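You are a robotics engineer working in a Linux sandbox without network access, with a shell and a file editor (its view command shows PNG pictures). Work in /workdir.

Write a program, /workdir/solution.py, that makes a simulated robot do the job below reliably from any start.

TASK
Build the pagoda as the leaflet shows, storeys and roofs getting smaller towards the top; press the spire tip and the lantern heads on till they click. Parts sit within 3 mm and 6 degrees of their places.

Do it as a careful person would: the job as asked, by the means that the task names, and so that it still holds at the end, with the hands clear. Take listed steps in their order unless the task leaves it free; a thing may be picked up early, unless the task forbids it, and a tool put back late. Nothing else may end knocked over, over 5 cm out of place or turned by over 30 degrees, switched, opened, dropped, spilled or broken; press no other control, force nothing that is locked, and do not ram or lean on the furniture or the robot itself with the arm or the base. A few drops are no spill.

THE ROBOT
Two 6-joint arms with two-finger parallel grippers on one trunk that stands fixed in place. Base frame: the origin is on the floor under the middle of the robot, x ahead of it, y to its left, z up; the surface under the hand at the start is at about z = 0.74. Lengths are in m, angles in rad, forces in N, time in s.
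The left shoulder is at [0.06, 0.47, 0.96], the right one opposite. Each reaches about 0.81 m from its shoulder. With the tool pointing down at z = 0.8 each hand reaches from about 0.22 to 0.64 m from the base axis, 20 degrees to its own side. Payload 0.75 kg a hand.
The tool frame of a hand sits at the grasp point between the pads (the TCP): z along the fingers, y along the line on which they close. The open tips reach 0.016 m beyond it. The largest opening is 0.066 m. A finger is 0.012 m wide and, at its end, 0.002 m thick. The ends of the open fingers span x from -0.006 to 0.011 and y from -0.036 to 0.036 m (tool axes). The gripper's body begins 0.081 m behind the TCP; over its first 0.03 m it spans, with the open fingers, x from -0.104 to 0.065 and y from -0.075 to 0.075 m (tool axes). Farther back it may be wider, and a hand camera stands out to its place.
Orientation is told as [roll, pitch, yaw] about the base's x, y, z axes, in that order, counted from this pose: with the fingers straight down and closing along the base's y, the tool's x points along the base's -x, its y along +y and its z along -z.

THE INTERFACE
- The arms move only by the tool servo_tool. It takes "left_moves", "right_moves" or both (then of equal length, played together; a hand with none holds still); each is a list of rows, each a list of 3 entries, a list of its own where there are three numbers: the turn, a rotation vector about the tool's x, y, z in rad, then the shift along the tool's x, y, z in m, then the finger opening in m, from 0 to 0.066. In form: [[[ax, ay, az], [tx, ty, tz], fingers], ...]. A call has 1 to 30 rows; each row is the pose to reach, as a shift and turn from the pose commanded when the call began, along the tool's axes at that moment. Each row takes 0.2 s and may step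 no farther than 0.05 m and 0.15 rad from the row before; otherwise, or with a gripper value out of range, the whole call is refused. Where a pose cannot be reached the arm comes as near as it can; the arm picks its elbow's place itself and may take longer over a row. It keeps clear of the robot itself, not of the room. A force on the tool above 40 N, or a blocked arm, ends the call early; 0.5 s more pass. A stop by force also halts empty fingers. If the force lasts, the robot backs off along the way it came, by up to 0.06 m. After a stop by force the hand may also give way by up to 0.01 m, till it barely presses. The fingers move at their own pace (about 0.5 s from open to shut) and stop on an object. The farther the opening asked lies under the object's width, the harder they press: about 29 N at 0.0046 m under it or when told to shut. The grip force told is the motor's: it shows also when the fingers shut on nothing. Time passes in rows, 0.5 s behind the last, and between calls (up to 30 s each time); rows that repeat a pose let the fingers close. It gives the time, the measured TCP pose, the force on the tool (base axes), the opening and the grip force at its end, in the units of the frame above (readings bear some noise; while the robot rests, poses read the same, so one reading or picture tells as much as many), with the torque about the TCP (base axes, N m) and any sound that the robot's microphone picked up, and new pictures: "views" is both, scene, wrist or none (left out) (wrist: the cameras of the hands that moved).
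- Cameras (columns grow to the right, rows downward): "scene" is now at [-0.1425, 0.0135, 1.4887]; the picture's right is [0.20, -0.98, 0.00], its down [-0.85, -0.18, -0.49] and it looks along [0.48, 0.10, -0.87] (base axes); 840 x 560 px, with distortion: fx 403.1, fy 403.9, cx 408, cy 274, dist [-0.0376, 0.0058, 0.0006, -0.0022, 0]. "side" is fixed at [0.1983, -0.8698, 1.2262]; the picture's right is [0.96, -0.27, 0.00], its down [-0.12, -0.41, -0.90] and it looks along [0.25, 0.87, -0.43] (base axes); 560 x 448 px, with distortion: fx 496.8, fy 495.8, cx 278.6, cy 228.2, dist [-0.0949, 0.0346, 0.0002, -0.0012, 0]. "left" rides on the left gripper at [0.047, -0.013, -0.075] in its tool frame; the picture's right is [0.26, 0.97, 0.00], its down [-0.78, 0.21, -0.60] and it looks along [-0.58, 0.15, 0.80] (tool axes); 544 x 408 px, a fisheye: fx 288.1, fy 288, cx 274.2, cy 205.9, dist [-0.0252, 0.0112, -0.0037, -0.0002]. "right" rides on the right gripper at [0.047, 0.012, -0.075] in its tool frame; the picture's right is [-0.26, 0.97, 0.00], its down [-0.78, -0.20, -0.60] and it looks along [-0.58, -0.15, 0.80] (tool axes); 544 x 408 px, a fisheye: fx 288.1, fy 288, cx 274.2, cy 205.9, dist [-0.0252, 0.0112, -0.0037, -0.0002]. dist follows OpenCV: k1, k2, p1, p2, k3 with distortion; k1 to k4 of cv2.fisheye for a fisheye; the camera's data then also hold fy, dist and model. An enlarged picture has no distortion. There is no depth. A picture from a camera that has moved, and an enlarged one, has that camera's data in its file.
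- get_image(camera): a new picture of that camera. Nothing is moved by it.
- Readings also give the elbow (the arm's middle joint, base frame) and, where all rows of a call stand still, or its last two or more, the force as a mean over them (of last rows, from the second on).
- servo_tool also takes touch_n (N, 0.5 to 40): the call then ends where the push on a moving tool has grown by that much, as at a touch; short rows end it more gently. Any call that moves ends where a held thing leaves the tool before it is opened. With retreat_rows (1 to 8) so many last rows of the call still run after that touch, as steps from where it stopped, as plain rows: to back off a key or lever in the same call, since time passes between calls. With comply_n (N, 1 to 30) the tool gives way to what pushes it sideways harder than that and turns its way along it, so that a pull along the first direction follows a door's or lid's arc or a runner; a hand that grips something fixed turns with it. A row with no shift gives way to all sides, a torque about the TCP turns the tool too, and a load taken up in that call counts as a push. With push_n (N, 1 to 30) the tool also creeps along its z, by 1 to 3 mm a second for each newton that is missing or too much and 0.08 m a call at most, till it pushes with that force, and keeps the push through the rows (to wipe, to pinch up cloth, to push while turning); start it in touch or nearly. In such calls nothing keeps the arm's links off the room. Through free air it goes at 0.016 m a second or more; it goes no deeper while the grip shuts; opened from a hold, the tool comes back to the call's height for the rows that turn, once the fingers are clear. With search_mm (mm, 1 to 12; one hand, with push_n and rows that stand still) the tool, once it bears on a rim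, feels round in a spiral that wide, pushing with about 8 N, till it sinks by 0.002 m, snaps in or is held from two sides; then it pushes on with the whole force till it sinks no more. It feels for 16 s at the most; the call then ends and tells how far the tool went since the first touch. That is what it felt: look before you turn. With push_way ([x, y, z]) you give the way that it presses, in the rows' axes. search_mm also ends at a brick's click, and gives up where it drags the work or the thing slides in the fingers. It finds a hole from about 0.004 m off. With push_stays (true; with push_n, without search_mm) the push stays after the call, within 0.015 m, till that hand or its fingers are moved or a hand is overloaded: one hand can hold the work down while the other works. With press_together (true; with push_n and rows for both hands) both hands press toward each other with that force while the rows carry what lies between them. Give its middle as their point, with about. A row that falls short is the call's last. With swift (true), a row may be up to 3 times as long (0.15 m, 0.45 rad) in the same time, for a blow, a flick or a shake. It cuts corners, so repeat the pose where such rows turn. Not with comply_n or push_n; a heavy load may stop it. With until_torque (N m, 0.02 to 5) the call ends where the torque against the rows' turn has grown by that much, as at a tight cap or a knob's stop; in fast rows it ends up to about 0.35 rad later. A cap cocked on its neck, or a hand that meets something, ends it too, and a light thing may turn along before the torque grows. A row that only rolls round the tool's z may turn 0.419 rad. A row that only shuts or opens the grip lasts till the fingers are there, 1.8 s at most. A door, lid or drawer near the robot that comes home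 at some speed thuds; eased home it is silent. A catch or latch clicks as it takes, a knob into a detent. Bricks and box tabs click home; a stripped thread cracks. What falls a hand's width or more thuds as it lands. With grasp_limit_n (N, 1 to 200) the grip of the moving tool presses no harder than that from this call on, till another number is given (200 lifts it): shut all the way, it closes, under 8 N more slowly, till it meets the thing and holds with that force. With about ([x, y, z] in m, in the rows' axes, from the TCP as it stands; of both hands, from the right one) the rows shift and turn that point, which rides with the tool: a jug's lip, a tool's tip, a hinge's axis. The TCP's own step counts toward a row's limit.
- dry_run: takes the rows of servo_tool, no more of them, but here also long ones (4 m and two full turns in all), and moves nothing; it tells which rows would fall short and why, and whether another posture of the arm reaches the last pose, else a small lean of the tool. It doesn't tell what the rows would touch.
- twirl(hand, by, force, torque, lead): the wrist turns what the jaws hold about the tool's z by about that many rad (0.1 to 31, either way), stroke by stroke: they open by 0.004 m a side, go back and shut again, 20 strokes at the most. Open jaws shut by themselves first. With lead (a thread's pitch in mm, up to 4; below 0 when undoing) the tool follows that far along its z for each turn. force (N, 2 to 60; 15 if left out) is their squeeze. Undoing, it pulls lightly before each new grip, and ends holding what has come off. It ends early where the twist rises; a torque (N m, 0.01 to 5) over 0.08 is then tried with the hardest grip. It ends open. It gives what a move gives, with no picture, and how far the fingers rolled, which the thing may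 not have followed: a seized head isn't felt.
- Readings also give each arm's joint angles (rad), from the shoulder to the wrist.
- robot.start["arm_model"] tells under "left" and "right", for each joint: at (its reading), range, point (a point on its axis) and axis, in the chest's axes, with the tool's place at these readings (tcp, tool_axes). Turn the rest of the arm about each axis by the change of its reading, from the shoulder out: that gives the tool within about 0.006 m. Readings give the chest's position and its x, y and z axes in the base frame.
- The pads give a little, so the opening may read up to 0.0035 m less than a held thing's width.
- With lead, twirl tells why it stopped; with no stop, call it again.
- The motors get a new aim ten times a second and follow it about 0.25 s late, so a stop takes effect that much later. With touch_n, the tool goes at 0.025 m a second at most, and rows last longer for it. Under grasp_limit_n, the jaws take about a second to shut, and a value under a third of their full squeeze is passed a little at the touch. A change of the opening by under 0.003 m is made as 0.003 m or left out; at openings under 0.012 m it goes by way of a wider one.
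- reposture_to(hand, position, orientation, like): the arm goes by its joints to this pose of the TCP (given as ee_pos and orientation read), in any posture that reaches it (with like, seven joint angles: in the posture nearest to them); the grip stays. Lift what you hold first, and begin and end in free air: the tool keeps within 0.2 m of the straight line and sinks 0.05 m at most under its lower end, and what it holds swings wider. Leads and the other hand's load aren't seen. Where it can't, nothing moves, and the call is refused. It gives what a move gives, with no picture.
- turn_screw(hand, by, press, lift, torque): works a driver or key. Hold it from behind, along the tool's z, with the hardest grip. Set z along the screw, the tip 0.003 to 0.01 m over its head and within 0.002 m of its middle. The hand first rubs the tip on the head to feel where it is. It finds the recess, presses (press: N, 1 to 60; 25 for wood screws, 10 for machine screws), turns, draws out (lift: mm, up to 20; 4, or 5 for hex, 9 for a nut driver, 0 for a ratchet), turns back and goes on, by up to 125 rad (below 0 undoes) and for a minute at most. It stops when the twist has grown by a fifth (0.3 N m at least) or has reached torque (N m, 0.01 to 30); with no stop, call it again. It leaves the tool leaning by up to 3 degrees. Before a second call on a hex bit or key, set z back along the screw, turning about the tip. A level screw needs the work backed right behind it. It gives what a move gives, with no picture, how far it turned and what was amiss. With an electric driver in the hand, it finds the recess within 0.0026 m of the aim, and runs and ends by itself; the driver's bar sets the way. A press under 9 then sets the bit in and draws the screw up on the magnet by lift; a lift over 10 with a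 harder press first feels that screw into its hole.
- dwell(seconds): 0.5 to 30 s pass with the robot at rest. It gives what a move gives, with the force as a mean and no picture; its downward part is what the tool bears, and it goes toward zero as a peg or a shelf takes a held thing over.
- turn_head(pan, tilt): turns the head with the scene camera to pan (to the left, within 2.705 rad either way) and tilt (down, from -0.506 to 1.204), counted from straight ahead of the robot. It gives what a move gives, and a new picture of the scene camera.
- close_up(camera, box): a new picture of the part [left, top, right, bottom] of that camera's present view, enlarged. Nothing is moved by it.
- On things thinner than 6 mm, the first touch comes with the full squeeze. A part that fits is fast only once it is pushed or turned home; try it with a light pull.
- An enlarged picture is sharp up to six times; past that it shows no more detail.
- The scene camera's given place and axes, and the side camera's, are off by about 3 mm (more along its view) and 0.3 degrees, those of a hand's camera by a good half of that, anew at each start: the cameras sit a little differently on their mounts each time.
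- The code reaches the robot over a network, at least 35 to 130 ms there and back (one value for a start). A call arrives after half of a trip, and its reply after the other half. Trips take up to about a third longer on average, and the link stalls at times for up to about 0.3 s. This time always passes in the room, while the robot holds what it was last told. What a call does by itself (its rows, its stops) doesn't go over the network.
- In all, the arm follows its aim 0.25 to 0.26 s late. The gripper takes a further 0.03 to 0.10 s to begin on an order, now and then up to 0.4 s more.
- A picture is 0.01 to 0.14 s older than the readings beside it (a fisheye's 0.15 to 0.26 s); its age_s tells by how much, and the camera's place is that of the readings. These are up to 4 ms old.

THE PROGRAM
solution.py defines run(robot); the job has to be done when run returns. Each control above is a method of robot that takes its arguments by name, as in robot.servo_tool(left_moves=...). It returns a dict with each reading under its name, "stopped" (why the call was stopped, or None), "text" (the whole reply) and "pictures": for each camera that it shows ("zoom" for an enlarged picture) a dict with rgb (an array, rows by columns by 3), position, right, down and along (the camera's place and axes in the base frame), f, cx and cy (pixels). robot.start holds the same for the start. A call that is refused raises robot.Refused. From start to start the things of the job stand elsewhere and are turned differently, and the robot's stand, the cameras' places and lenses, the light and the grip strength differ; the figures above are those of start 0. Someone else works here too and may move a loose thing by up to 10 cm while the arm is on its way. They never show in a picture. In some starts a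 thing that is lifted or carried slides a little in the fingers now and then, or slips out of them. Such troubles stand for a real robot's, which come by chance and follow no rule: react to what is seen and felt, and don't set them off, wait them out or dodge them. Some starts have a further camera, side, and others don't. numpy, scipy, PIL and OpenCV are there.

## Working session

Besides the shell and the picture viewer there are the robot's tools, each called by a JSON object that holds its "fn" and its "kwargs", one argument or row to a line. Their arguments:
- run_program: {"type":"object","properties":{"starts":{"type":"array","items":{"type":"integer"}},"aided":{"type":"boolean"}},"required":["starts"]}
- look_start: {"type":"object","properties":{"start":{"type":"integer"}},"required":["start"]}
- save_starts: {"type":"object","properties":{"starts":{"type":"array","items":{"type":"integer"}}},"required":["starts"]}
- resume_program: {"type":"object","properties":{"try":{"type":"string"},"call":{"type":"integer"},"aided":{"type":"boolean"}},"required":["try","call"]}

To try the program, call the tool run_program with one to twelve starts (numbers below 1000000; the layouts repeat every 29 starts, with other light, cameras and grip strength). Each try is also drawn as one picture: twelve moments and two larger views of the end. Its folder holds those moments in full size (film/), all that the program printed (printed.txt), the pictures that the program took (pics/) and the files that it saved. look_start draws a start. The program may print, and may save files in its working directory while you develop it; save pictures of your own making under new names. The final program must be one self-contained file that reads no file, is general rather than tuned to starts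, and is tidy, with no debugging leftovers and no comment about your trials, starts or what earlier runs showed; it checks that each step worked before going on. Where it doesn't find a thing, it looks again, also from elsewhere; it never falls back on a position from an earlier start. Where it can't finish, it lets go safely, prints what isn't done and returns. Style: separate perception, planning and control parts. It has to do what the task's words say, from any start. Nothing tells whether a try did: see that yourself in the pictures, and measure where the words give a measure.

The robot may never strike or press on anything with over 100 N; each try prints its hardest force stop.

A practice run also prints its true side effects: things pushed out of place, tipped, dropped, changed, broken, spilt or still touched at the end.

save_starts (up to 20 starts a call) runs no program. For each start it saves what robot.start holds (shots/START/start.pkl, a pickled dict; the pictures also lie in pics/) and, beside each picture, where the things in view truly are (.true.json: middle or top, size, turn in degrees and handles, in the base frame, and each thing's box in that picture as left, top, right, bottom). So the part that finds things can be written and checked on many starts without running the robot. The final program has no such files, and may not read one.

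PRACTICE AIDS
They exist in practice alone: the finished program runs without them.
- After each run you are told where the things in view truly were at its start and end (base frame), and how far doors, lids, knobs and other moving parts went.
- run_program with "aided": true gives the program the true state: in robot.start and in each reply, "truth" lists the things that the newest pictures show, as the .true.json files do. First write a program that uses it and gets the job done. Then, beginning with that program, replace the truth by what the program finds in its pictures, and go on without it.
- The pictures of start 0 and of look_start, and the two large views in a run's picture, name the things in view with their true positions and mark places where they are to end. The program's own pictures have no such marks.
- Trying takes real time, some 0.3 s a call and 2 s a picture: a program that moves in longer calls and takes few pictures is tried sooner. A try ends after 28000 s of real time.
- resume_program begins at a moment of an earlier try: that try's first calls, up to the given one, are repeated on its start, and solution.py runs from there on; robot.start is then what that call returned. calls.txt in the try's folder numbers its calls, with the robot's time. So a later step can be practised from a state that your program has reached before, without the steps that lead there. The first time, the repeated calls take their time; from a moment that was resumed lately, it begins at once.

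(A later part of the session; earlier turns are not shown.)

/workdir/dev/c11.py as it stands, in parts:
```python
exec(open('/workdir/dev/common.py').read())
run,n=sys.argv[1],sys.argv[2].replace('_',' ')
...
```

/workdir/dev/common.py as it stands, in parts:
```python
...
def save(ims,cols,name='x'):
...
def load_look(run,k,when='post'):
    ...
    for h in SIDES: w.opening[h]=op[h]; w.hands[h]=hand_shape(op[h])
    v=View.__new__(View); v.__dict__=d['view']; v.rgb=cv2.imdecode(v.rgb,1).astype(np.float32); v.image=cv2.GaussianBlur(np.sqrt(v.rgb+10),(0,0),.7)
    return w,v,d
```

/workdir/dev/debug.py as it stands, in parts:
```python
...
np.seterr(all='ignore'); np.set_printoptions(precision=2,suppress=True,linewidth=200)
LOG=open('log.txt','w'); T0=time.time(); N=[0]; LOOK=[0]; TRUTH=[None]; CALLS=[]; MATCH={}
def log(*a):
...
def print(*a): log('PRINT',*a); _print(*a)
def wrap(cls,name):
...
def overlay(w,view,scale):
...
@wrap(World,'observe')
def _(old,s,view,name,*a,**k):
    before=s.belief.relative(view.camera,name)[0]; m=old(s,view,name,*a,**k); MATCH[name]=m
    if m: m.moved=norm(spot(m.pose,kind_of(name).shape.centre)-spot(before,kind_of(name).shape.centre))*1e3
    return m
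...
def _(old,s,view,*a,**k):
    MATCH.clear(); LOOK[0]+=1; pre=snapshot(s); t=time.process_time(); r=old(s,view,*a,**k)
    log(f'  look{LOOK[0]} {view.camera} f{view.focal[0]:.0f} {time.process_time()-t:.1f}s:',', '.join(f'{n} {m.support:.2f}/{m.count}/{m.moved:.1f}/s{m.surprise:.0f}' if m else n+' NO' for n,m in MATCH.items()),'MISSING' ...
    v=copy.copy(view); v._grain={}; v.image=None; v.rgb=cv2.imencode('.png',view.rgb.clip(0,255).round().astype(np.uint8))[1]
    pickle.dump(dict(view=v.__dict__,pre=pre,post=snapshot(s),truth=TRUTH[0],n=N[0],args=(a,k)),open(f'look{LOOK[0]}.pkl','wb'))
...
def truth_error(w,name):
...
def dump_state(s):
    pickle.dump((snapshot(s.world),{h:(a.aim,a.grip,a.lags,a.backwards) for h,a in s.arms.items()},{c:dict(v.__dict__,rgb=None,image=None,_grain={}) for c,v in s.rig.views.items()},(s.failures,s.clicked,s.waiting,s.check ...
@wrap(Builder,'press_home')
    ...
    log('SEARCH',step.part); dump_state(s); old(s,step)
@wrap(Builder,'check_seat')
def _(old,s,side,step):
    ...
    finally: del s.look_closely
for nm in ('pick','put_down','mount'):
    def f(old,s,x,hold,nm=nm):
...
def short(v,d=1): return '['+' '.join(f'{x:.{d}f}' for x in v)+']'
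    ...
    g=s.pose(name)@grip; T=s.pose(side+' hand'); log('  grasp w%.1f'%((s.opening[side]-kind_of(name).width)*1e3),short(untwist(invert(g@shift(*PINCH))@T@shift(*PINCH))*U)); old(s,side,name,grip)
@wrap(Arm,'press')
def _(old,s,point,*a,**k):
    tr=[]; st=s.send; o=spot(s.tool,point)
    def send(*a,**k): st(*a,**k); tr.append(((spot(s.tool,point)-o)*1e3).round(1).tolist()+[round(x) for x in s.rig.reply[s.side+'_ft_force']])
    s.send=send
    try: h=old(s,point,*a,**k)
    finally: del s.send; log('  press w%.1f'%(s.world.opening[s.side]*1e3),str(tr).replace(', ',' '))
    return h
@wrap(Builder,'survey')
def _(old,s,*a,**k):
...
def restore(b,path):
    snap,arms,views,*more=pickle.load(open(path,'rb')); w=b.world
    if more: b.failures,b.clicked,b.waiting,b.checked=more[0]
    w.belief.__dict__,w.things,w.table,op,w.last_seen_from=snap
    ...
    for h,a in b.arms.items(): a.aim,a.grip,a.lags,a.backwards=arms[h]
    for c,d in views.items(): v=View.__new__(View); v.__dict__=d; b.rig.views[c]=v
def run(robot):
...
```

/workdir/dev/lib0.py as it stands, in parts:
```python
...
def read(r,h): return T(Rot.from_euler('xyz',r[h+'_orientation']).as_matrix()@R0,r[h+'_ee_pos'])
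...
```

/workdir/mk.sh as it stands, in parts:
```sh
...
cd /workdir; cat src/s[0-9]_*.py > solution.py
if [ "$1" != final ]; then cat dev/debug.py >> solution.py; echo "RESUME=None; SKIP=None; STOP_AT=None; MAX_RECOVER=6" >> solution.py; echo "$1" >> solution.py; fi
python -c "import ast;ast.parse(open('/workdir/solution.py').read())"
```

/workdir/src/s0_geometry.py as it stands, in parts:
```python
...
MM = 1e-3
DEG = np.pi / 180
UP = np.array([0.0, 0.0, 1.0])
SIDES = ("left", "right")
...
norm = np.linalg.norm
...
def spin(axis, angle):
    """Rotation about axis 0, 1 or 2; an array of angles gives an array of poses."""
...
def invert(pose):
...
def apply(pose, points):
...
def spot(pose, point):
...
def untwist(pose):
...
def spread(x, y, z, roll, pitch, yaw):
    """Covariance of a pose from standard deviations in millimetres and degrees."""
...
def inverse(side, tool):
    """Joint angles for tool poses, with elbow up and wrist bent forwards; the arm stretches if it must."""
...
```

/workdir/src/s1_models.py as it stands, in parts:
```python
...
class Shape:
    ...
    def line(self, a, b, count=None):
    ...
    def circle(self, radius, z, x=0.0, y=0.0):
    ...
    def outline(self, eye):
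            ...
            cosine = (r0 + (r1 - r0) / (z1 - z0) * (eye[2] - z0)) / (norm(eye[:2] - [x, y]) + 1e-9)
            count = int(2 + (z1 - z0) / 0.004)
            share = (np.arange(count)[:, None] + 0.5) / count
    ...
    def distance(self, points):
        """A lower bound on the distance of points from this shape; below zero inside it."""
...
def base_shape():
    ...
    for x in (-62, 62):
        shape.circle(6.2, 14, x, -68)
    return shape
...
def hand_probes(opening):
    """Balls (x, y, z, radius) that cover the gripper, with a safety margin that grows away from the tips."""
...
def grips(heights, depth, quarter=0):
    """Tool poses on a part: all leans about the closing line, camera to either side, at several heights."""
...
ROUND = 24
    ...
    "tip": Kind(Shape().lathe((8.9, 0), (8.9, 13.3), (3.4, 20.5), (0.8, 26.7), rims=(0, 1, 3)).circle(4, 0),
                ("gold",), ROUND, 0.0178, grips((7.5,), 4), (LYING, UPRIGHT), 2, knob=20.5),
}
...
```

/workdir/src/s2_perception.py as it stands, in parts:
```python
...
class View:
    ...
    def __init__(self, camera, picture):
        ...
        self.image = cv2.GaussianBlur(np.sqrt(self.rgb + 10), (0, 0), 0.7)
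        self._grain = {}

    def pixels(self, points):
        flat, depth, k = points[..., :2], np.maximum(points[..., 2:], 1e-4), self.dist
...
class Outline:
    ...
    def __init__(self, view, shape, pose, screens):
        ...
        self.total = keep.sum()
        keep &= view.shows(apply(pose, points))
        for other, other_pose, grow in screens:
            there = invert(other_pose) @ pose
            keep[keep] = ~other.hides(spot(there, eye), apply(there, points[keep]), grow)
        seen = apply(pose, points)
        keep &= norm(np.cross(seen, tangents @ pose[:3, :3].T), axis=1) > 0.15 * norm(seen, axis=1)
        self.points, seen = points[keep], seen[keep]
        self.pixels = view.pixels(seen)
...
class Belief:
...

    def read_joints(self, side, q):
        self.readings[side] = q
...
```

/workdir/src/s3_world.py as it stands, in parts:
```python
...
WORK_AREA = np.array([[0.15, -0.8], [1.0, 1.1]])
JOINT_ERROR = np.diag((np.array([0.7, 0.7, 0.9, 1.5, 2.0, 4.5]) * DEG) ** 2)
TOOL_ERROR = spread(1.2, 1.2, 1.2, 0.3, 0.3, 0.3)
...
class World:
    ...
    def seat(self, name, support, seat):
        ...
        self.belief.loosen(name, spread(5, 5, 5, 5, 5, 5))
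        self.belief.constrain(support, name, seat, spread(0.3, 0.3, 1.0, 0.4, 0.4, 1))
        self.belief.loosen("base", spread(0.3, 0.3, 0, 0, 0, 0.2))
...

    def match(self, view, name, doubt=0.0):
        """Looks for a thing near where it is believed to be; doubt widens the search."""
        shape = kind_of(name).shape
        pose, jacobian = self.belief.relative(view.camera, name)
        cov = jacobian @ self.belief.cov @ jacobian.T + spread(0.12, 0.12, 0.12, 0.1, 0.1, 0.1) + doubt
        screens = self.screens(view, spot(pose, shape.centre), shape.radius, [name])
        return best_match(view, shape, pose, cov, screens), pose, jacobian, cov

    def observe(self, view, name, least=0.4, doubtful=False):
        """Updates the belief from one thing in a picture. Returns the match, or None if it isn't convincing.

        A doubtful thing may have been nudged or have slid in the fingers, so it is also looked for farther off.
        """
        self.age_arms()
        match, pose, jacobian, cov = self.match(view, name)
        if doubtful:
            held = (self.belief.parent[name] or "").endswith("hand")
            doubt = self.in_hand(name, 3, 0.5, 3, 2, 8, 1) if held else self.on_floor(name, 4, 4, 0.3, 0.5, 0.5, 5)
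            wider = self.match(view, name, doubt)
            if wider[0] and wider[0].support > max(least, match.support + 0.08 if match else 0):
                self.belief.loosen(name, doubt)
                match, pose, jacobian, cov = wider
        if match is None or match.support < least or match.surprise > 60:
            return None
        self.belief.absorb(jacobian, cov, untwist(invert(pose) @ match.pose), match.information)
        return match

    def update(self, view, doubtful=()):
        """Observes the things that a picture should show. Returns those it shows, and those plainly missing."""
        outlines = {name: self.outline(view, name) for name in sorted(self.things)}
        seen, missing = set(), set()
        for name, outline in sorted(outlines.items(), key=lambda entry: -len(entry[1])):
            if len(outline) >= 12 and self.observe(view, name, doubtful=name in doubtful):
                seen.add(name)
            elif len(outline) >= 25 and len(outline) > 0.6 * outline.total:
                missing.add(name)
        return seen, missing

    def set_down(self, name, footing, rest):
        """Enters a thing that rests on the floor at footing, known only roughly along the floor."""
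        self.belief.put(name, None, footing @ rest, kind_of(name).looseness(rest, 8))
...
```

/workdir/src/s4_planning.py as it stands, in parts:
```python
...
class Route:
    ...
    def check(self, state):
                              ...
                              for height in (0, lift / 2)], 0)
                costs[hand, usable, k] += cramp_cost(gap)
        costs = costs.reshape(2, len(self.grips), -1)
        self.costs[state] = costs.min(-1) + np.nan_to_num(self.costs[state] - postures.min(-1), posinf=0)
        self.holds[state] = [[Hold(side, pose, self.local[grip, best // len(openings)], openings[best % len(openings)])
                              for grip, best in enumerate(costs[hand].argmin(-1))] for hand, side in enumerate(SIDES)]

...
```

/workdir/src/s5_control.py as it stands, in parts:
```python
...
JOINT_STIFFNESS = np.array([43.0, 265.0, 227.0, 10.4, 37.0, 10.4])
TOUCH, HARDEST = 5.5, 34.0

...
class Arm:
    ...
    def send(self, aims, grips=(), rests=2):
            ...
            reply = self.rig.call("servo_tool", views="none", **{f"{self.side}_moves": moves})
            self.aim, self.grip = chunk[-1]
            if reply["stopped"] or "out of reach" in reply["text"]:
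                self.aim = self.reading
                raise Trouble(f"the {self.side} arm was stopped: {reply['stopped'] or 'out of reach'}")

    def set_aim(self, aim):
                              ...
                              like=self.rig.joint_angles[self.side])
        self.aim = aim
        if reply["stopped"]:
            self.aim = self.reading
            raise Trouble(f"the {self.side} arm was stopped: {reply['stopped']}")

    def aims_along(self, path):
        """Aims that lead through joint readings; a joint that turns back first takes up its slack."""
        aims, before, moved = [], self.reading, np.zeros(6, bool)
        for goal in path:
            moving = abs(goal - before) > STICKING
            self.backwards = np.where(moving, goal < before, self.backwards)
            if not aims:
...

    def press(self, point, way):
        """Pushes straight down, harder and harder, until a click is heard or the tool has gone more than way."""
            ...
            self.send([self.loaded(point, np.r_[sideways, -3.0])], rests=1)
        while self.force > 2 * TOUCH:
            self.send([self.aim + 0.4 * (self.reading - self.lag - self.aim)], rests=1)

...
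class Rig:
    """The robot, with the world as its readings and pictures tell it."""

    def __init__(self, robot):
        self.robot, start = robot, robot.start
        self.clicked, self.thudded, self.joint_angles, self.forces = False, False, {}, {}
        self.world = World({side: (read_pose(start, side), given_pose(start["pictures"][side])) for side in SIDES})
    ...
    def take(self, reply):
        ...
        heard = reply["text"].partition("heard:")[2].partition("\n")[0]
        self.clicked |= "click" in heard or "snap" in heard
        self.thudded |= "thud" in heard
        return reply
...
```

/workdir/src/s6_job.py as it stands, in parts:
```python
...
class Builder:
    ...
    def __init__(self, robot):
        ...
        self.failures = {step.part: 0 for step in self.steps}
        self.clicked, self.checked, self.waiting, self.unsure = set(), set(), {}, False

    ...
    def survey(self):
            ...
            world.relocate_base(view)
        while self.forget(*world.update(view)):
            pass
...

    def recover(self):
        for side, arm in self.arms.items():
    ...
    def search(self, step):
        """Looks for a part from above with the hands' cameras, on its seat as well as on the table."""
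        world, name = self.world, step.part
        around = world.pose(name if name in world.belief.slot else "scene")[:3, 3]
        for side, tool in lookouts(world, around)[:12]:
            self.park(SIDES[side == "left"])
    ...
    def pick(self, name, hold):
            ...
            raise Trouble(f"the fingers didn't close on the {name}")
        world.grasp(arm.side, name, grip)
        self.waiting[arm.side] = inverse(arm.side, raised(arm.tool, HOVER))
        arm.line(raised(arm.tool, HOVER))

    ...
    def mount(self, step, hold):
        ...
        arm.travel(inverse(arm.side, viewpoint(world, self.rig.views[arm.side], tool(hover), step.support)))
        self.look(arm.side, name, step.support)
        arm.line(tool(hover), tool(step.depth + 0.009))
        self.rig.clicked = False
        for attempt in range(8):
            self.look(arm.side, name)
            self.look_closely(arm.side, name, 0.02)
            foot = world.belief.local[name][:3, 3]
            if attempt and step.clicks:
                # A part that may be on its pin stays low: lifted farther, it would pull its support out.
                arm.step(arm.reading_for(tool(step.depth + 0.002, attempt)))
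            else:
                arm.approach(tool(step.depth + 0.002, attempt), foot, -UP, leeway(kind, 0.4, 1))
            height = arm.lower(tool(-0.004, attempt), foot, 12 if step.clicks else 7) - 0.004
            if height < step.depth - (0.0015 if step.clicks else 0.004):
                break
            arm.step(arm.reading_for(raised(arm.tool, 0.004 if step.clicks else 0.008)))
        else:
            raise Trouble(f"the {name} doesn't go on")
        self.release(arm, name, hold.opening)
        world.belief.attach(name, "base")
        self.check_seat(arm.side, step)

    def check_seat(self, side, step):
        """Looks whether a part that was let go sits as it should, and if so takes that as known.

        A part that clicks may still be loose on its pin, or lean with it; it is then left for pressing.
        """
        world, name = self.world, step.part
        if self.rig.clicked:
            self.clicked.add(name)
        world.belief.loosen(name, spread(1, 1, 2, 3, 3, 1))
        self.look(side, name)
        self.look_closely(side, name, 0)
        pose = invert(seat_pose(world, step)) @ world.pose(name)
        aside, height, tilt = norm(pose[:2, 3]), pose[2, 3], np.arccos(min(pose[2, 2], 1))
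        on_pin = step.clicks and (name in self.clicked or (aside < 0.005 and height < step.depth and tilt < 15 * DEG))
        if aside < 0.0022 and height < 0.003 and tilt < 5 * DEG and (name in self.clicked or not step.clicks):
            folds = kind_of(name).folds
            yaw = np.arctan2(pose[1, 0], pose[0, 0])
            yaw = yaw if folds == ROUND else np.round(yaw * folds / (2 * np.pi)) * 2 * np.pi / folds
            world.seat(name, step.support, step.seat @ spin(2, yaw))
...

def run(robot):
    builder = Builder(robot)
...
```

```bash
cd /workdir; cat > dev/c13.py <<'E'
import pickle,sys,glob,numpy as np
np.set_printoptions(precision=1,suppress=True,linewidth=200)
R={}
for run in ['020_start1','020_start3','020_start24','015_start24','014_start24']:
    try: C=pickle.load(open(f'/workdir/runs/{run}/calls.pkl','rb'))
    except Exception as e: print(run,e); continue
    last={}
    for c in C:
        p=last.get(c['side']); last[c['side']]=c
        if p and 'aim' in p and 'aim' in c and c['rows']==0 and c['F'][2]<4 and p['F'][2]<4:
            R.setdefault((run.split('_')[1],c['side']),[]).append(np.r_[c['n'],c['q'],c['q']-p['q'],c['aim']-p['aim'],c['q']-c['aim'],p['q']-p['aim']])
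for k,v in R.items():
    v=np.array(v); n,q,dq,da,lag,pl=v[:,0],v[:,1:7],v[:,7:13],v[:,13:19],v[:,19:25],v[:,25:31]
    for j in (1,2,0,4):
        m=(dq[:,j]>.003)&(da[:,j]>.002); L=lag[m,j]*1e3; x=q[m,j]
        A0=np.c_[np.ones(m.sum()),q[m,1],q[m,2],q[m,1]**2]; r=L-A0@np.linalg.lstsq(A0,L,rcond=None)[0]
        best=[]
        for f in np.arange(5,1500,.5):
            A=np.c_[np.cos(f*x),np.sin(f*x)]; best.append(((r-A@np.linalg.lstsq(A,r,rcond=None)[0]).std(),f))
        best.sort(); big=da[m,j]>.02
        print(k,'j',j,'n',m.sum(),'sd %.1f'%r.std(),'big: %d %.1f sd %.1f'%(big.sum(),r[big].mean(),r[big].std()),'small: %.1f sd %.1f'%(r[~big].mean(),r[~big].std()),'periodic',[(round(a,1),f) for a,f in best[:2]])
pickle.dump(R,open('/workdir/dev/lag.pkl','wb'))
E
python dev/c13.py 2>&1 | sed 's/np.float64//g'
```

```text
('start1', 'right') j 1 n 17 sd 1.4 big: 7 -0.6 sd 1.2 small: 0.5 sd 1.4 periodic [((0.9), (210.0)), ((0.9), (210.5))]
('start1', 'right') j 2 n 12 sd 2.1 big: 7 -0.0 sd 2.3 small: 0.0 sd 1.8 periodic [((0.7), (383.5)), ((0.8), (420.5))]
('start1', 'right') j 0 n 10 sd 1.5 big: 7 -0.1 sd 1.7 small: 0.2 sd 0.2 periodic [((0.7), (115.0)), ((0.8), (115.5))]
('start1', 'right') j 4 n 10 sd 1.6 big: 4 0.0 sd 1.6 small: -0.0 sd 1.6 periodic [((0.4), (260.0)), ((0.4), (260.5))]
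('start1', 'left') j 1 n 20 sd 2.1 big: 10 -0.0 sd 1.6 small: 0.0 sd 2.5 periodic [((1.6), (62.0)), ((1.6), (62.5))]
('start1', 'left') j 2 n 13 sd 2.5 big: 9 0.0 sd 2.7 small: -0.0 sd 2.1 periodic [((1.3), (540.0)), ((1.3), (539.5))]
('start1', 'left') j 0 n 12 sd 1.5 big: 2 1.3 sd 0.9 small: -0.3 sd 1.5 periodic [((0.5), (664.0)), ((0.5), (462.5))]
('start1', 'left') j 4 n 11 sd 2.3 big: 2 -0.1 sd 2.8 small: 0.0 sd 2.2 periodic [((0.9), (417.5)), ((0.9), (418.0))]
('start3', 'right') j 1 n 20 sd 1.2 big: 11 -0.5 sd 1.3 small: 0.6 sd 0.7 periodic [((0.9), (172.5)), ((0.9), (172.0))]
('start3', 'right') j 2 n 14 sd 2.7 big: 6 1.2 sd 3.6 small: -0.9 sd 1.2 periodic [((1.5), (312.0)), ((1.5), (312.5))]
('start3', 'right') j 0 n 10 sd 1.0 big: 3 -1.2 sd 0.8 small: 0.5 sd 0.7 periodic [((0.2), (346.0)), ((0.2), (346.5))]
('start3', 'right') j 4 n 10 sd 3.2 big: 2 2.7 sd 0.4 small: -0.7 sd 3.2 periodic [((1.4), (1110.0)), ((1.4), (1143.5))]
('start3', 'left') j 1 n 29 sd 1.4 big: 19 -0.3 sd 1.0 small: 0.6 sd 1.8 periodic [((1.2), (1222.5)), ((1.2), (1222.0))]
('start3', 'left') j 2 n 24 sd 2.4 big: 14 0.6 sd 1.3 small: -0.9 sd 3.1 periodic [((1.8), (1493.0)), ((1.8), (1492.5))]
('start3', 'left') j 0 n 19 sd 0.9 big: 12 0.1 sd 1.0 small: -0.2 sd 0.8 periodic [((0.8), (1068.0)), ((0.8), (1066.0))]
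('start3', 'left') j 4 n 13 sd 2.0 big: 1 -2.6 sd 0.0 small: 0.2 sd 1.9 periodic [((1.4), (149.5)), ((1.4), (150.0))]
('start24', 'left') j 1 n 214 sd 1.7 big: 104 -0.4 sd 1.5 small: 0.4 sd 1.9 periodic [((1.7), (19.5)), ((1.7), (20.0))]
('start24', 'left') j 2 n 176 sd 2.9 big: 89 -0.6 sd 2.5 small: 0.7 sd 3.1 periodic [((2.7), (133.5)), ((2.7), (133.0))]
('start24', 'left') j 0 n 119 sd 1.3 big: 54 0.1 sd 1.4 small: -0.1 sd 1.2 periodic [((1.2), (300.0)), ((1.2), (299.5))]
('start24', 'left') j 4 n 86 sd 3.5 big: 41 -0.9 sd 3.4 small: 0.9 sd 3.3 periodic [((3.3), (182.0)), ((3.3), (181.5))]
('start24', 'right') j 1 n 62 sd 1.9 big: 28 -0.8 sd 1.7 small: 0.7 sd 1.9 periodic [((1.8), (1357.0)), ((1.8), (1357.5))]
('start24', 'right') j 2 n 36 sd 4.1 big: 20 0.3 sd 3.7 small: -0.4 sd 4.5 periodic [((3.2), (329.5)), ((3.2), (330.0))]
('start24', 'right') j 0 n 29 sd 1.4 big: 3 1.1 sd 1.4 small: -0.1 sd 1.4 periodic [((1.0), (186.5)), ((1.0), (187.0))]
('start24', 'right') j 4 n 20 sd 3.4 big: 5 -1.8 sd 3.1 small: 0.6 sd 3.2 periodic [((2.3), (907.0)), ((2.3), (906.5))]
```

```bash
cd /workdir; cat > dev/ed.py <<'E'
def sub(f,a,b):
    f='/workdir/'+f; s=open(f).read(); assert s.count(a)==1,(f,a,s.count(a)); open(f,'w').write(s.replace(a,b))
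def between(f,a,b,new):
    f='/workdir/'+f; s=open(f).read(); assert s.count(a)==1,(f,a,s.count(a)); i=s.index(a); j=s.index(b,i+1) if b else len(s); open(f,'w').write(s[:i]+new+s[j:])
S0,S1,S2,S3,S4,S5,S6='src/s0_geometry.py src/s1_models.py src/s2_perception.py src/s3_world.py src/s4_planning.py src/s5_control.py src/s6_job.py'.split(); DBG='dev/debug.py'
E
python - <<'E'
exec(open('/workdir/dev/ed.py').read())
sub(S1,'shape.circle(6.2, 14, x, -68)','shape.circle(6.4, 14, x, -68)')
sub(S1,'count = int(2 + (z1 - z0) / 0.004)','count = int(2 + (z1 - z0) / 0.0025)')
sub(S1,'grips((7.5,), 4), (LYING, UPRIGHT)','grips((8, 10), 4), (LYING, UPRIGHT)')
sub(S2,'''        self._grain = {}

    def pixels''','''        self.glare = (cv2.GaussianBlur(self.rgb.min(2), (0, 0), 2) > 240).astype(np.uint8)
        self._grain = {}

    def pixels''')
sub(S2,'''        keep &= view.shows(apply(pose, points))
        for other''','''        seen = apply(pose, points)
        keep &= view.shows(seen) & (lookup(view.glare, view.pixels(seen)[None])[0] == 0)
        for other''')
sub(S2,'''        seen = apply(pose, points)
        keep &= norm(np.cross''','''        keep &= norm(np.cross''')
sub(S2,'''    def read_joints(self, side, q):''','''    def saved(self):
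        return dict(self.local), {side: offsets.copy() for side, offsets in self.offsets.items()}, self.cov.copy()

    def restore(self, saved):
        self.local, self.offsets, self.cov = saved

    def read_joints(self, side, q):''')
between(S3,'    def match(self, view, name, doubt=0.0):','    def set_down(','''    def match(self, view, name, doubt=0.0):
        """Looks for a thing near where it is believed to be; doubt widens the search.

        The thinner a thing is, the less its size in the picture is trusted to tell its distance.
        """
        shape = kind_of(name).shape
        pose, jacobian = self.belief.relative(view.camera, name)
        depth = np.r_[spot(pose, shape.centre) @ pose[:3, :3] * 0.08 * MM / shape.corners[:, 0].max(), 0, 0, 0]
        cov = (jacobian @ self.belief.cov @ jacobian.T + spread(0.12, 0.12, 0.12, 0.1, 0.1, 0.1)
               + np.outer(depth, depth) + doubt)
        screens = self.screens(view, spot(pose, shape.centre), shape.radius, [name])
        return best_match(view, shape, pose, cov, screens), pose, jacobian, cov

    def observe(self, view, name, least=0.4, doubtful=False):
        """Updates the belief from one thing in a picture. Returns the match, or None if it isn't convincing.

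        A doubtful thing may have been nudged or have slid in the fingers, so it is also looked for farther off.
        """
        self.age_arms()
        match, pose, jacobian, cov = self.match(view, name)
        if doubtful:
            parent = self.belief.parent[name] or ""
            doubt = (self.in_hand(name, 3, 0.5, 3, 2, 8, 1) if parent.endswith("hand") else
                     self.on_floor(name, 3, 3, 2, 6, 6, 2) if parent else self.on_floor(name, 4, 4, 0.3, 0.5, 0.5, 5))
            wider = self.match(view, name, doubt)
            if wider[0] and wider[0].support > max(least, match.support + 0.08 if match else 0):
                self.belief.loosen(name, doubt)
                match, pose, jacobian, cov = wider
        if match is None or match.support < least or match.surprise > 60:
            return None
        self.belief.absorb(jacobian, cov, untwist(invert(pose) @ match.pose), match.information)
        return match

    def update(self, view, doubtful=()):
        """Observes the things that a picture should show. Returns those it shows, and those plainly missing.

        A false fit of the first thing would spoil all others, so a poor outcome is tried anew with another first.
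        """
        self.age_arms()
        outlines = {name: self.outline(view, name) for name in sorted(self.things)}
        weights = {name: len(outline) * min(outline.scale.mean() / SHARP, 1) ** 3
                   for name, outline in outlines.items() if len(outline) >= 12}
        names, best = sorted(weights, key=lambda name: -weights[name]), (-np.inf, self.belief.saved(), {})
        for first in names[:4]:
            before = self.belief.saved()
            matches = {name: self.observe(view, name, doubtful=name in doubtful)
                       for name in dict.fromkeys([first, *names])}
            quality = sum(weights[name] * match.support for name, match in matches.items() if match)
            if quality > 1.02 * best[0]:
                best = quality, self.belief.saved(), matches
            self.belief.restore(before)
            if quality > 0.7 * sum(weights.values()):
                break
        self.belief.restore(best[1])
        seen = {name for name, match in best[2].items() if match}
        return seen, {name for name in set(names) - seen if outlines[name].scale.mean() > 0.75 * SHARP
                      and len(outlines[name]) > max(25, 0.6 * outlines[name].total)}

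    def suppose(self, view, name, pose):
        """Tries whether a thing that has gone stands on the base at about this pose."""
        self.belief.put(name, "base", invert(self.pose("base")) @ pose, spread(2, 2, 3, 5, 5, 3))
        if self.observe(view, name, 0.6):
            self.things.add(name)
        return name in self.things

''')
sub(S3,'''JOINT_ERROR = np''','''SHARP = 1.5 / MM  # pixels per metre from which small parts show well
JOINT_ERROR = np''')
sub(S3,'spread(0.3, 0.3, 1.0, 0.4, 0.4, 1))','spread(0.3, 0.3, 0.4, 0.4, 0.4, 1))')
# planning: closed fingers must clear the support of a part that is pressed
sub(S4,'''                costs[hand, usable, k] += cramp_cost(gap)
''','''                costs[hand, usable, k] += cramp_cost(gap)
                if state == 0 and self.kind.knob:
                    costs[hand, usable, k] += cramp_cost(gaps(self.world, side, inverse(side, pose @ self.local[usable]),
                                                              hand_probes(self.kind.width), [self.name]))
''')
# control
sub(S5,'TOUCH, HARDEST = 5.5, 34.0','TOUCH, SQUARING, HARDEST = 5.5, 17.0, 33.0')
sub(S5,'''            self.aim, self.grip = chunk[-1]
            if reply["stopped"] or "out of reach" in reply["text"]:
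                self.aim = self.reading
                raise Trouble(f"the {self.side} arm was stopped: {reply['stopped'] or 'out of reach'}")
''','''            self.aim, self.grip = chunk[-1]
            self.heed(reply)
''')
sub(S5,'''        self.aim = aim
        if reply["stopped"]:
            self.aim = self.reading
            raise Trouble(f"the {self.side} arm was stopped: {reply['stopped']}")
''','''        self.aim = aim
        self.heed(reply)

    def heed(self, reply):
        """A stop is trouble, unless it only tells that empty fingers have come off something they pressed on."""
        reason = reply["stopped"] or "out of reach" * ("out of reach" in reply["text"])
        if reason:
            self.aim = self.reading
            if self.world.held(self.side) or "left the tool" not in reason:
                raise Trouble(f"the {self.side} arm was stopped: {reason}")
''')
between(S5,'    def press(self, point, way):','        while self.force > 2 * TOUCH','''    def press(self, goal, point):
        """Pushes straight down towards the goal, harder and harder until it clicks, then on to set the part square."""
        held_firm = 0
        for _ in range(28):
            reach, error = self.jacobian(point)[:3], self.error(goal, point)[:3]
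            firm = self.force > (SQUARING if self.rig.task in self.rig.clicked else HARDEST)
            held_firm += firm
            if held_firm > 2 or norm(error[:2]) > 0.007 or error[2] > 0.005:
                break
            sideways = np.linalg.solve((reach / JOINT_STIFFNESS @ reach.T)[:2, :2], 0.5 * error[:2])
            self.send([self.loaded(point, np.r_[sideways, 0.0 if firm else -3.0])], rests=1)
''')
sub(S5,'''        while self.force > 2 * TOUCH:
            self.send([self.aim + 0.4 * (self.reading - self.lag - self.aim)], rests=1)''','''        for _ in range(6):
            if self.force > 2 * TOUCH:
                self.send([self.aim + 0.4 * (self.reading - self.lag - self.aim)], rests=1)''')
sub(S5,'self.clicked, self.thudded, self.joint_angles, self.forces = False, False, {}, {}','''self.joint_angles, self.forces = {}, {}
        self.task, self.clicked, self.thudded = None, set(), False''')
sub(S5,'''        self.clicked |= "click" in heard or "snap" in heard
''','''        if "click" in heard or "snap" in heard:
            self.clicked.add(self.task)
''')
sub(S5,'''    """The robot, with the world as its readings and pictures tell it."""''','''    """The robot, with the world as its readings and pictures tell it. A click counts for the part named by task."""''')
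# job
sub(S6,'self.clicked, self.checked, self.waiting, self.unsure = set(), set(), {}, False','self.checked, self.waiting, self.unsure = set(), {}, False')
between(S6,'        while self.forget(*world.update(view)):','    def recover(self):','''        for _ in range(6):
            gone = self.forget(world.update(view)[1])
            for step in self.steps:
                begun = step.part in self.waiting.values() or step.part in self.tried
                if begun and step.part not in world.things and {"base", step.support} <= world.things:
                    if world.suppose(view, step.part, raised(seat_pose(world, step), 0.003)):
                        self.judge(step)
            if not gone:
                break
        world.detect(view, EVERYTHING, (0, 1, 2))
        self.unsure = self.rig.thudded = False

    def forget(self, missing):
        """Drops the missing things from the world, but none that is held or bears another."""
        bearing = {step.support for step in self.steps if self.world.mounted(step.part)}
        gone = missing - bearing - {"base"} - {self.world.held(side) for side in SIDES}
        self.world.things -= gone
        self.checked -= gone
        return gone

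''')
sub(S6,'''                begun = step.part in self.waiting.values() or step.part in self.tried
                if begun and step.part not in world.things and {"base", step.support} <= world.things:
''','''                if step.part in self.tried - world.things and {"base", step.support} <= world.things:
''')
sub(S6,'self.checked, self.waiting, self.unsure = set(), {}, False','self.tried, self.checked, self.waiting, self.unsure = set(), set(), {}, False')
sub(S6,'''        world, name = self.world, step.part
        if not {name, "base"} <= world.things:''','''        world, name = self.world, step.part
        self.rig.task = name
        if not {name, "base"} <= world.things:''')
sub(S6,'''        world.grasp(arm.side, name, grip)
''','''        world.grasp(arm.side, name, grip)
        self.rig.clicked.discard(name)
''')
between(S6,'''        self.look(arm.side, name, step.support)
''','def run(robot)','''        self.look(arm.side, name, step.support)
        self.look_closely(arm.side, step.support, 0)
        arm.line(tool(hover), tool(step.depth + 0.009))
        self.tried.add(name)
        for attempt in range(8):
            self.look(arm.side, name)
            self.look_closely(arm.side, name, 0.02)
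            foot = world.belief.local[name][:3, 3]
            if attempt and step.clicks:
                # A part that may be on its pin stays low: lifted farther, it would pull its support out.
                arm.step(arm.reading_for(tool(step.depth + 0.002, attempt)))
            else:
                arm.approach(tool(step.depth + 0.002, attempt), foot, -UP, leeway(kind, 0.4, 1))
            height = arm.lower(tool(-0.004, attempt), foot, 7) - 0.004
            if height < step.depth - (0.002 if step.clicks else 0.004):
                break
            arm.step(arm.reading_for(raised(arm.tool, 0.004 if step.clicks else 0.008)))
        else:
            raise Trouble(f"the {name} doesn't go on")
        if step.clicks:
            self.attempt(arm.press, tool(0, attempt), foot)
        self.release(arm, name, hold.opening)
        self.check_seat(arm.side, step)

    def check_seat(self, side, step):
        world, name = self.world, step.part
        world.belief.attach(name, "base")
        if name in self.rig.clicked:
            world.belief.local[name] = invert(world.pose("base")) @ seat_pose(world, step)
        world.belief.loosen(name, spread(1, 1, 1 if name in self.rig.clicked else 2, 3, 3, 1))
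        self.look(side, name)
        self.look_closely(side, name, 0)
        self.judge(step)
        if not world.mounted(name):
            raise Trouble(f"the {name} doesn't sit right")

    def judge(self, step):
        """Takes a part as seated, as still to be pressed, or as one that has to be set in anew."""
        world, name, clicked = self.world, step.part, step.part in self.rig.clicked
        pose = invert(seat_pose(world, step)) @ world.pose(name)
        aside, height, tilt = norm(pose[:2, 3]), pose[2, 3], np.arccos(min(pose[2, 2], 1))
        share = 0.75 if self.failures[name] < 2 else 1.0
        if max(aside / 0.003, height / 0.004, tilt / (6 * DEG)) < share and (clicked or not step.clicks):
            folds = kind_of(name).folds
            yaw = np.arctan2(pose[1, 0], pose[0, 0])
            yaw = yaw if folds == ROUND else np.round(yaw * folds / (2 * np.pi)) * 2 * np.pi / folds
            world.seat(name, step.support, step.seat @ spin(2, yaw))
            self.checked.add(name)
        elif not (step.clicks and (clicked or (aside < 0.005 and height < step.depth and tilt < 20 * DEG))):
            world.belief.attach(name, None)

    def press_home(self, step):
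        """Takes the knob of a part on its pin between the fingertips, which sets it straight, and presses on it."""
        world, name = self.world, step.part
        holds = pressing_holds(world, step)
        if not holds:
            raise Trouble(f"no hand can press on the {name}")
        hold = holds[self.failures[name] // 2 % len(holds)]
        arm = self.arms[hold.side]

        def tool(height):
            return raised(pressing_pose(world, step), height) @ hold.grip

        self.park(SIDES[hold.side == "left"])
        arm.grip = hold.opening
        arm.travel(inverse(arm.side, tool(0.022)))
        self.look(arm.side, name)
        self.look_closely(arm.side, name, 0.01)
        arm.line(tool(0.009))
        arm.approach(tool(0), FINGERTIPS, -UP, leeway(kind_of(name), 0.6, 1))
        arm.relax()
        arm.fingers(0.016, 0.011, 0.0065, 0.0065)
        self.attempt(arm.press, tool(seat_pose(world, step)[2, 3] - world.pose(name)[2, 3] - 0.003), FINGERTIPS)
        arm.relax()
        arm.fingers(0.011, 0.015, hold.opening)
        arm.line(raised(arm.tool, 0.025), stride=0.006)
        self.check_seat(arm.side, step)
        if name not in self.checked:
            raise Trouble(f"the {name} " + ("leans" if name in self.rig.clicked else "didn't click"))


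''')
sub(DBG,'(s.failures,s.clicked,s.waiting,s.checked)','(s.failures,s.rig.clicked,s.waiting,s.checked,s.tried)')
sub(DBG,'b.failures,b.clicked,b.waiting,b.checked=more[0]','b.failures,b.rig.clicked,b.waiting,b.checked,b.tried=(*more[0],set())[:5]')
sub(DBG,"dict(v.__dict__,rgb=None,image=None,_grain={})","dict(v.__dict__,rgb=None,image=None,glare=None,_grain={})")
sub(DBG,"v.__dict__=d; b.rig.views[c]=v","v.__dict__=d; v.glare=np.zeros((4,4),np.uint8); b.rig.views[c]=v")
sub(DBG,"v._grain={}; v.image=None;","v._grain={}; v.image=v.glare=None;")
sub('dev/common.py',"(0,0),.7)\n    return w,v,d","(0,0),.7)\n    v.glare=(cv2.GaussianBlur(v.rgb.min(2),(0,0),2)>240).astype(np.uint8)\n    return w,v,d")
between(DBG,"@wrap(Arm,'press')","@wrap(Builder,'survey')",'''@wrap(Arm,'press')
def _(old,s,goal,point):
    tr=[]; st=s.send
    def send(*a,**k): st(*a,**k); tr.append(short(-s.error(goal,point)[:3]*1e3)+str(round(s.force))+'*'*(s.rig.task in s.rig.clicked))
    s.send=send
    try: old(s,goal,point)
    finally: del s.send; log('  press w%.1f'%(s.world.opening[s.side]*1e3),*tr)
''')
between(DBG,"@wrap(Builder,'check_seat')","for nm in ('pick'",'''@wrap(Builder,'judge')
def _(old,s,step):
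    log('  seat',step.part,short(untwist(invert(seat_pose(s.world,step))@s.world.pose(step.part))[:3]*1e3),'tilt %.1f'%np.degrees(np.arccos(min(1,s.world.pose(step.part)[2,2]))),'truth err',truth_error(s.world,step.part))
    old(s,step)
''')
sub(DBG,"def _(old,s,view,name,*a,**k):\n    before","def _(old,s,view,name,*a,**k):\n    NOBS[0]+=1\n    before")
sub(DBG,"MATCH={}","MATCH={}; NOBS=[0]")
sub(DBG,"MATCH.clear(); LOOK[0]+=1;","MATCH.clear(); NOBS[0]=0; LOOK[0]+=1;")
sub(DBG,"{time.process_time()-t:.1f}s:'","{time.process_time()-t:.1f}s x{NOBS[0]//max(1,len(MATCH))}:'")
E
cat > dev/t5.py <<'E'
# replay looks offline: t5.py run k...
exec(open('/workdir/dev/common.py').read())
ims=[]
for k in map(int,sys.argv[2:]):
    w,v,d=load_look(sys.argv[1],k,'pre'); L=[]; ob=w.observe
    def obs(view,name,*a,**kw):
        m=ob(view,name,*a,**kw); L.append(f'{name} {m.support:.2f}/{m.count}' if m else name+' NO'); return m
    w.observe=obs; t=time.time(); r=w.update(v,*d['args'][0],**d['args'][1]); print(k,'%.1fs'%(time.time()-t),', '.join(L),r[1]); ims.append(overlay(w,v,label=False))
save(ims,3)
E
python dev/t5.py 020_start1 2 8 31 37 42 43
```

```text
2 1.6s parts tray 0.88/278, ring 2 NO, stairs 0.72/98, base 0.79/246, tip 0.71/94, ring 1 0.86/83, roof 1 0.73/99, storey 5 NO, storey 1 NO, roof tray 0.57/30, roof 3 0.75/21, leaflet 0.88/19, ring 2 NO, parts tray 0.88/278, stairs 0.72/98, base 0.79/246, tip 0.71/94, ring 1 0.86/83, roof 1 0.73/99, storey 5 NO, storey 1 NO, roof tray 0.57/30, roof 3 0.75/21, leaflet 0.88/19, stairs 0.70/97, parts tray 0.88/277, ring 2 0.43/14, base 0.79/246, tip 0.72/94, ring 1 0.85/83, roof 1 0.72/98, storey 5 NO, storey 1 NO, roof tray 0.58/30, roof 3 0.75/21, leaflet 0.89/19 set()
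8 1.6s parts tray 0.69/284, stairs NO, storey 2 0.57/107, base 0.40/37, post 2 0.51/95, stairs NO, parts tray 0.69/284, storey 2 0.57/107, base 0.40/37, post 2 0.51/95, storey 2 0.92/102, parts tray 0.74/283, stairs NO, base 0.89/42, post 2 0.58/95, base 0.88/43, parts tray 0.74/283, stairs NO, storey 2 0.93/102, post 2 0.58/95 {'stairs'}
31 0.6s base 0.87/156, post 2 0.80/73, post 1 0.73/62, storey 5 0.81/118, storey 2 0.79/50, parts tray 0.56/91, ring 3 NO, head 2 NO, storey 3 0.60/127, spire 0.81/57, tip NO set()
37 0.8s roof 5 0.79/146, head 1 0.74/118, roof tray 0.77/34, roof 2 0.81/110, base 0.61/229, roof 1 0.82/88, post 2 NO, parts tray NO, stairs NO, post 1 NO, ring 1 NO, storey 5 NO, storey 2 0.44/76, ring 2 NO, storey 4 0.57/118, storey 1 0.54/137, head 2 NO, ring 3 0.51/76, storey 3 0.49/92, spire NO, tip NO, leaflet 0.97/22 set()
42 0.4s head 1 0.60/96, base 0.72/18, post 1 0.74/13, base 0.72/18, head 1 0.60/96, post 1 0.49/11, post 1 0.46/11, head 1 0.60/96, base 0.72/19 set()
43 0.6s head 1 0.56/109, storey 2 0.95/105, base 0.70/52, stairs 0.80/29, parts tray 0.77/24, post 1 NO, post 2 0.77/14, leaflet 0.98/29, storey 4 0.89/18, storey 2 0.95/105, head 1 0.57/110, base 0.70/52, stairs 0.80/29, parts tray 0.77/24, post 1 NO, post 2 0.77/14, leaflet 0.98/29, storey 4 0.89/18 set()
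```

```bash
cd /workdir && wc -l src/*.py dev/debug.py && cat mk.sh && ls runs | tail -8
```

```text
   118 src/s0_geometry.py
   280 src/s1_models.py
   286 src/s2_perception.py
   356 src/s3_world.py
   347 src/s4_planning.py
   231 src/s5_control.py
   338 src/s6_job.py
   132 dev/debug.py
  2088 total
#!/bin/bash
# mk.sh final | mk.sh [settings]
cd /workdir; cat src/s[0-9]_*.py > solution.py
if [ "$1" != final ]; then cat dev/debug.py >> solution.py; echo "RESUME=None; SKIP=None; STOP_AT=None; MAX_RECOVER=6" >> solution.py; echo "$1" >> solution.py; fi
python -c "import ast;ast.parse(open('/workdir/solution.py').read())"
017_start24
018_start24
019_start24
020_start1
020_start24
020_start3
021_start24
022_start24
```

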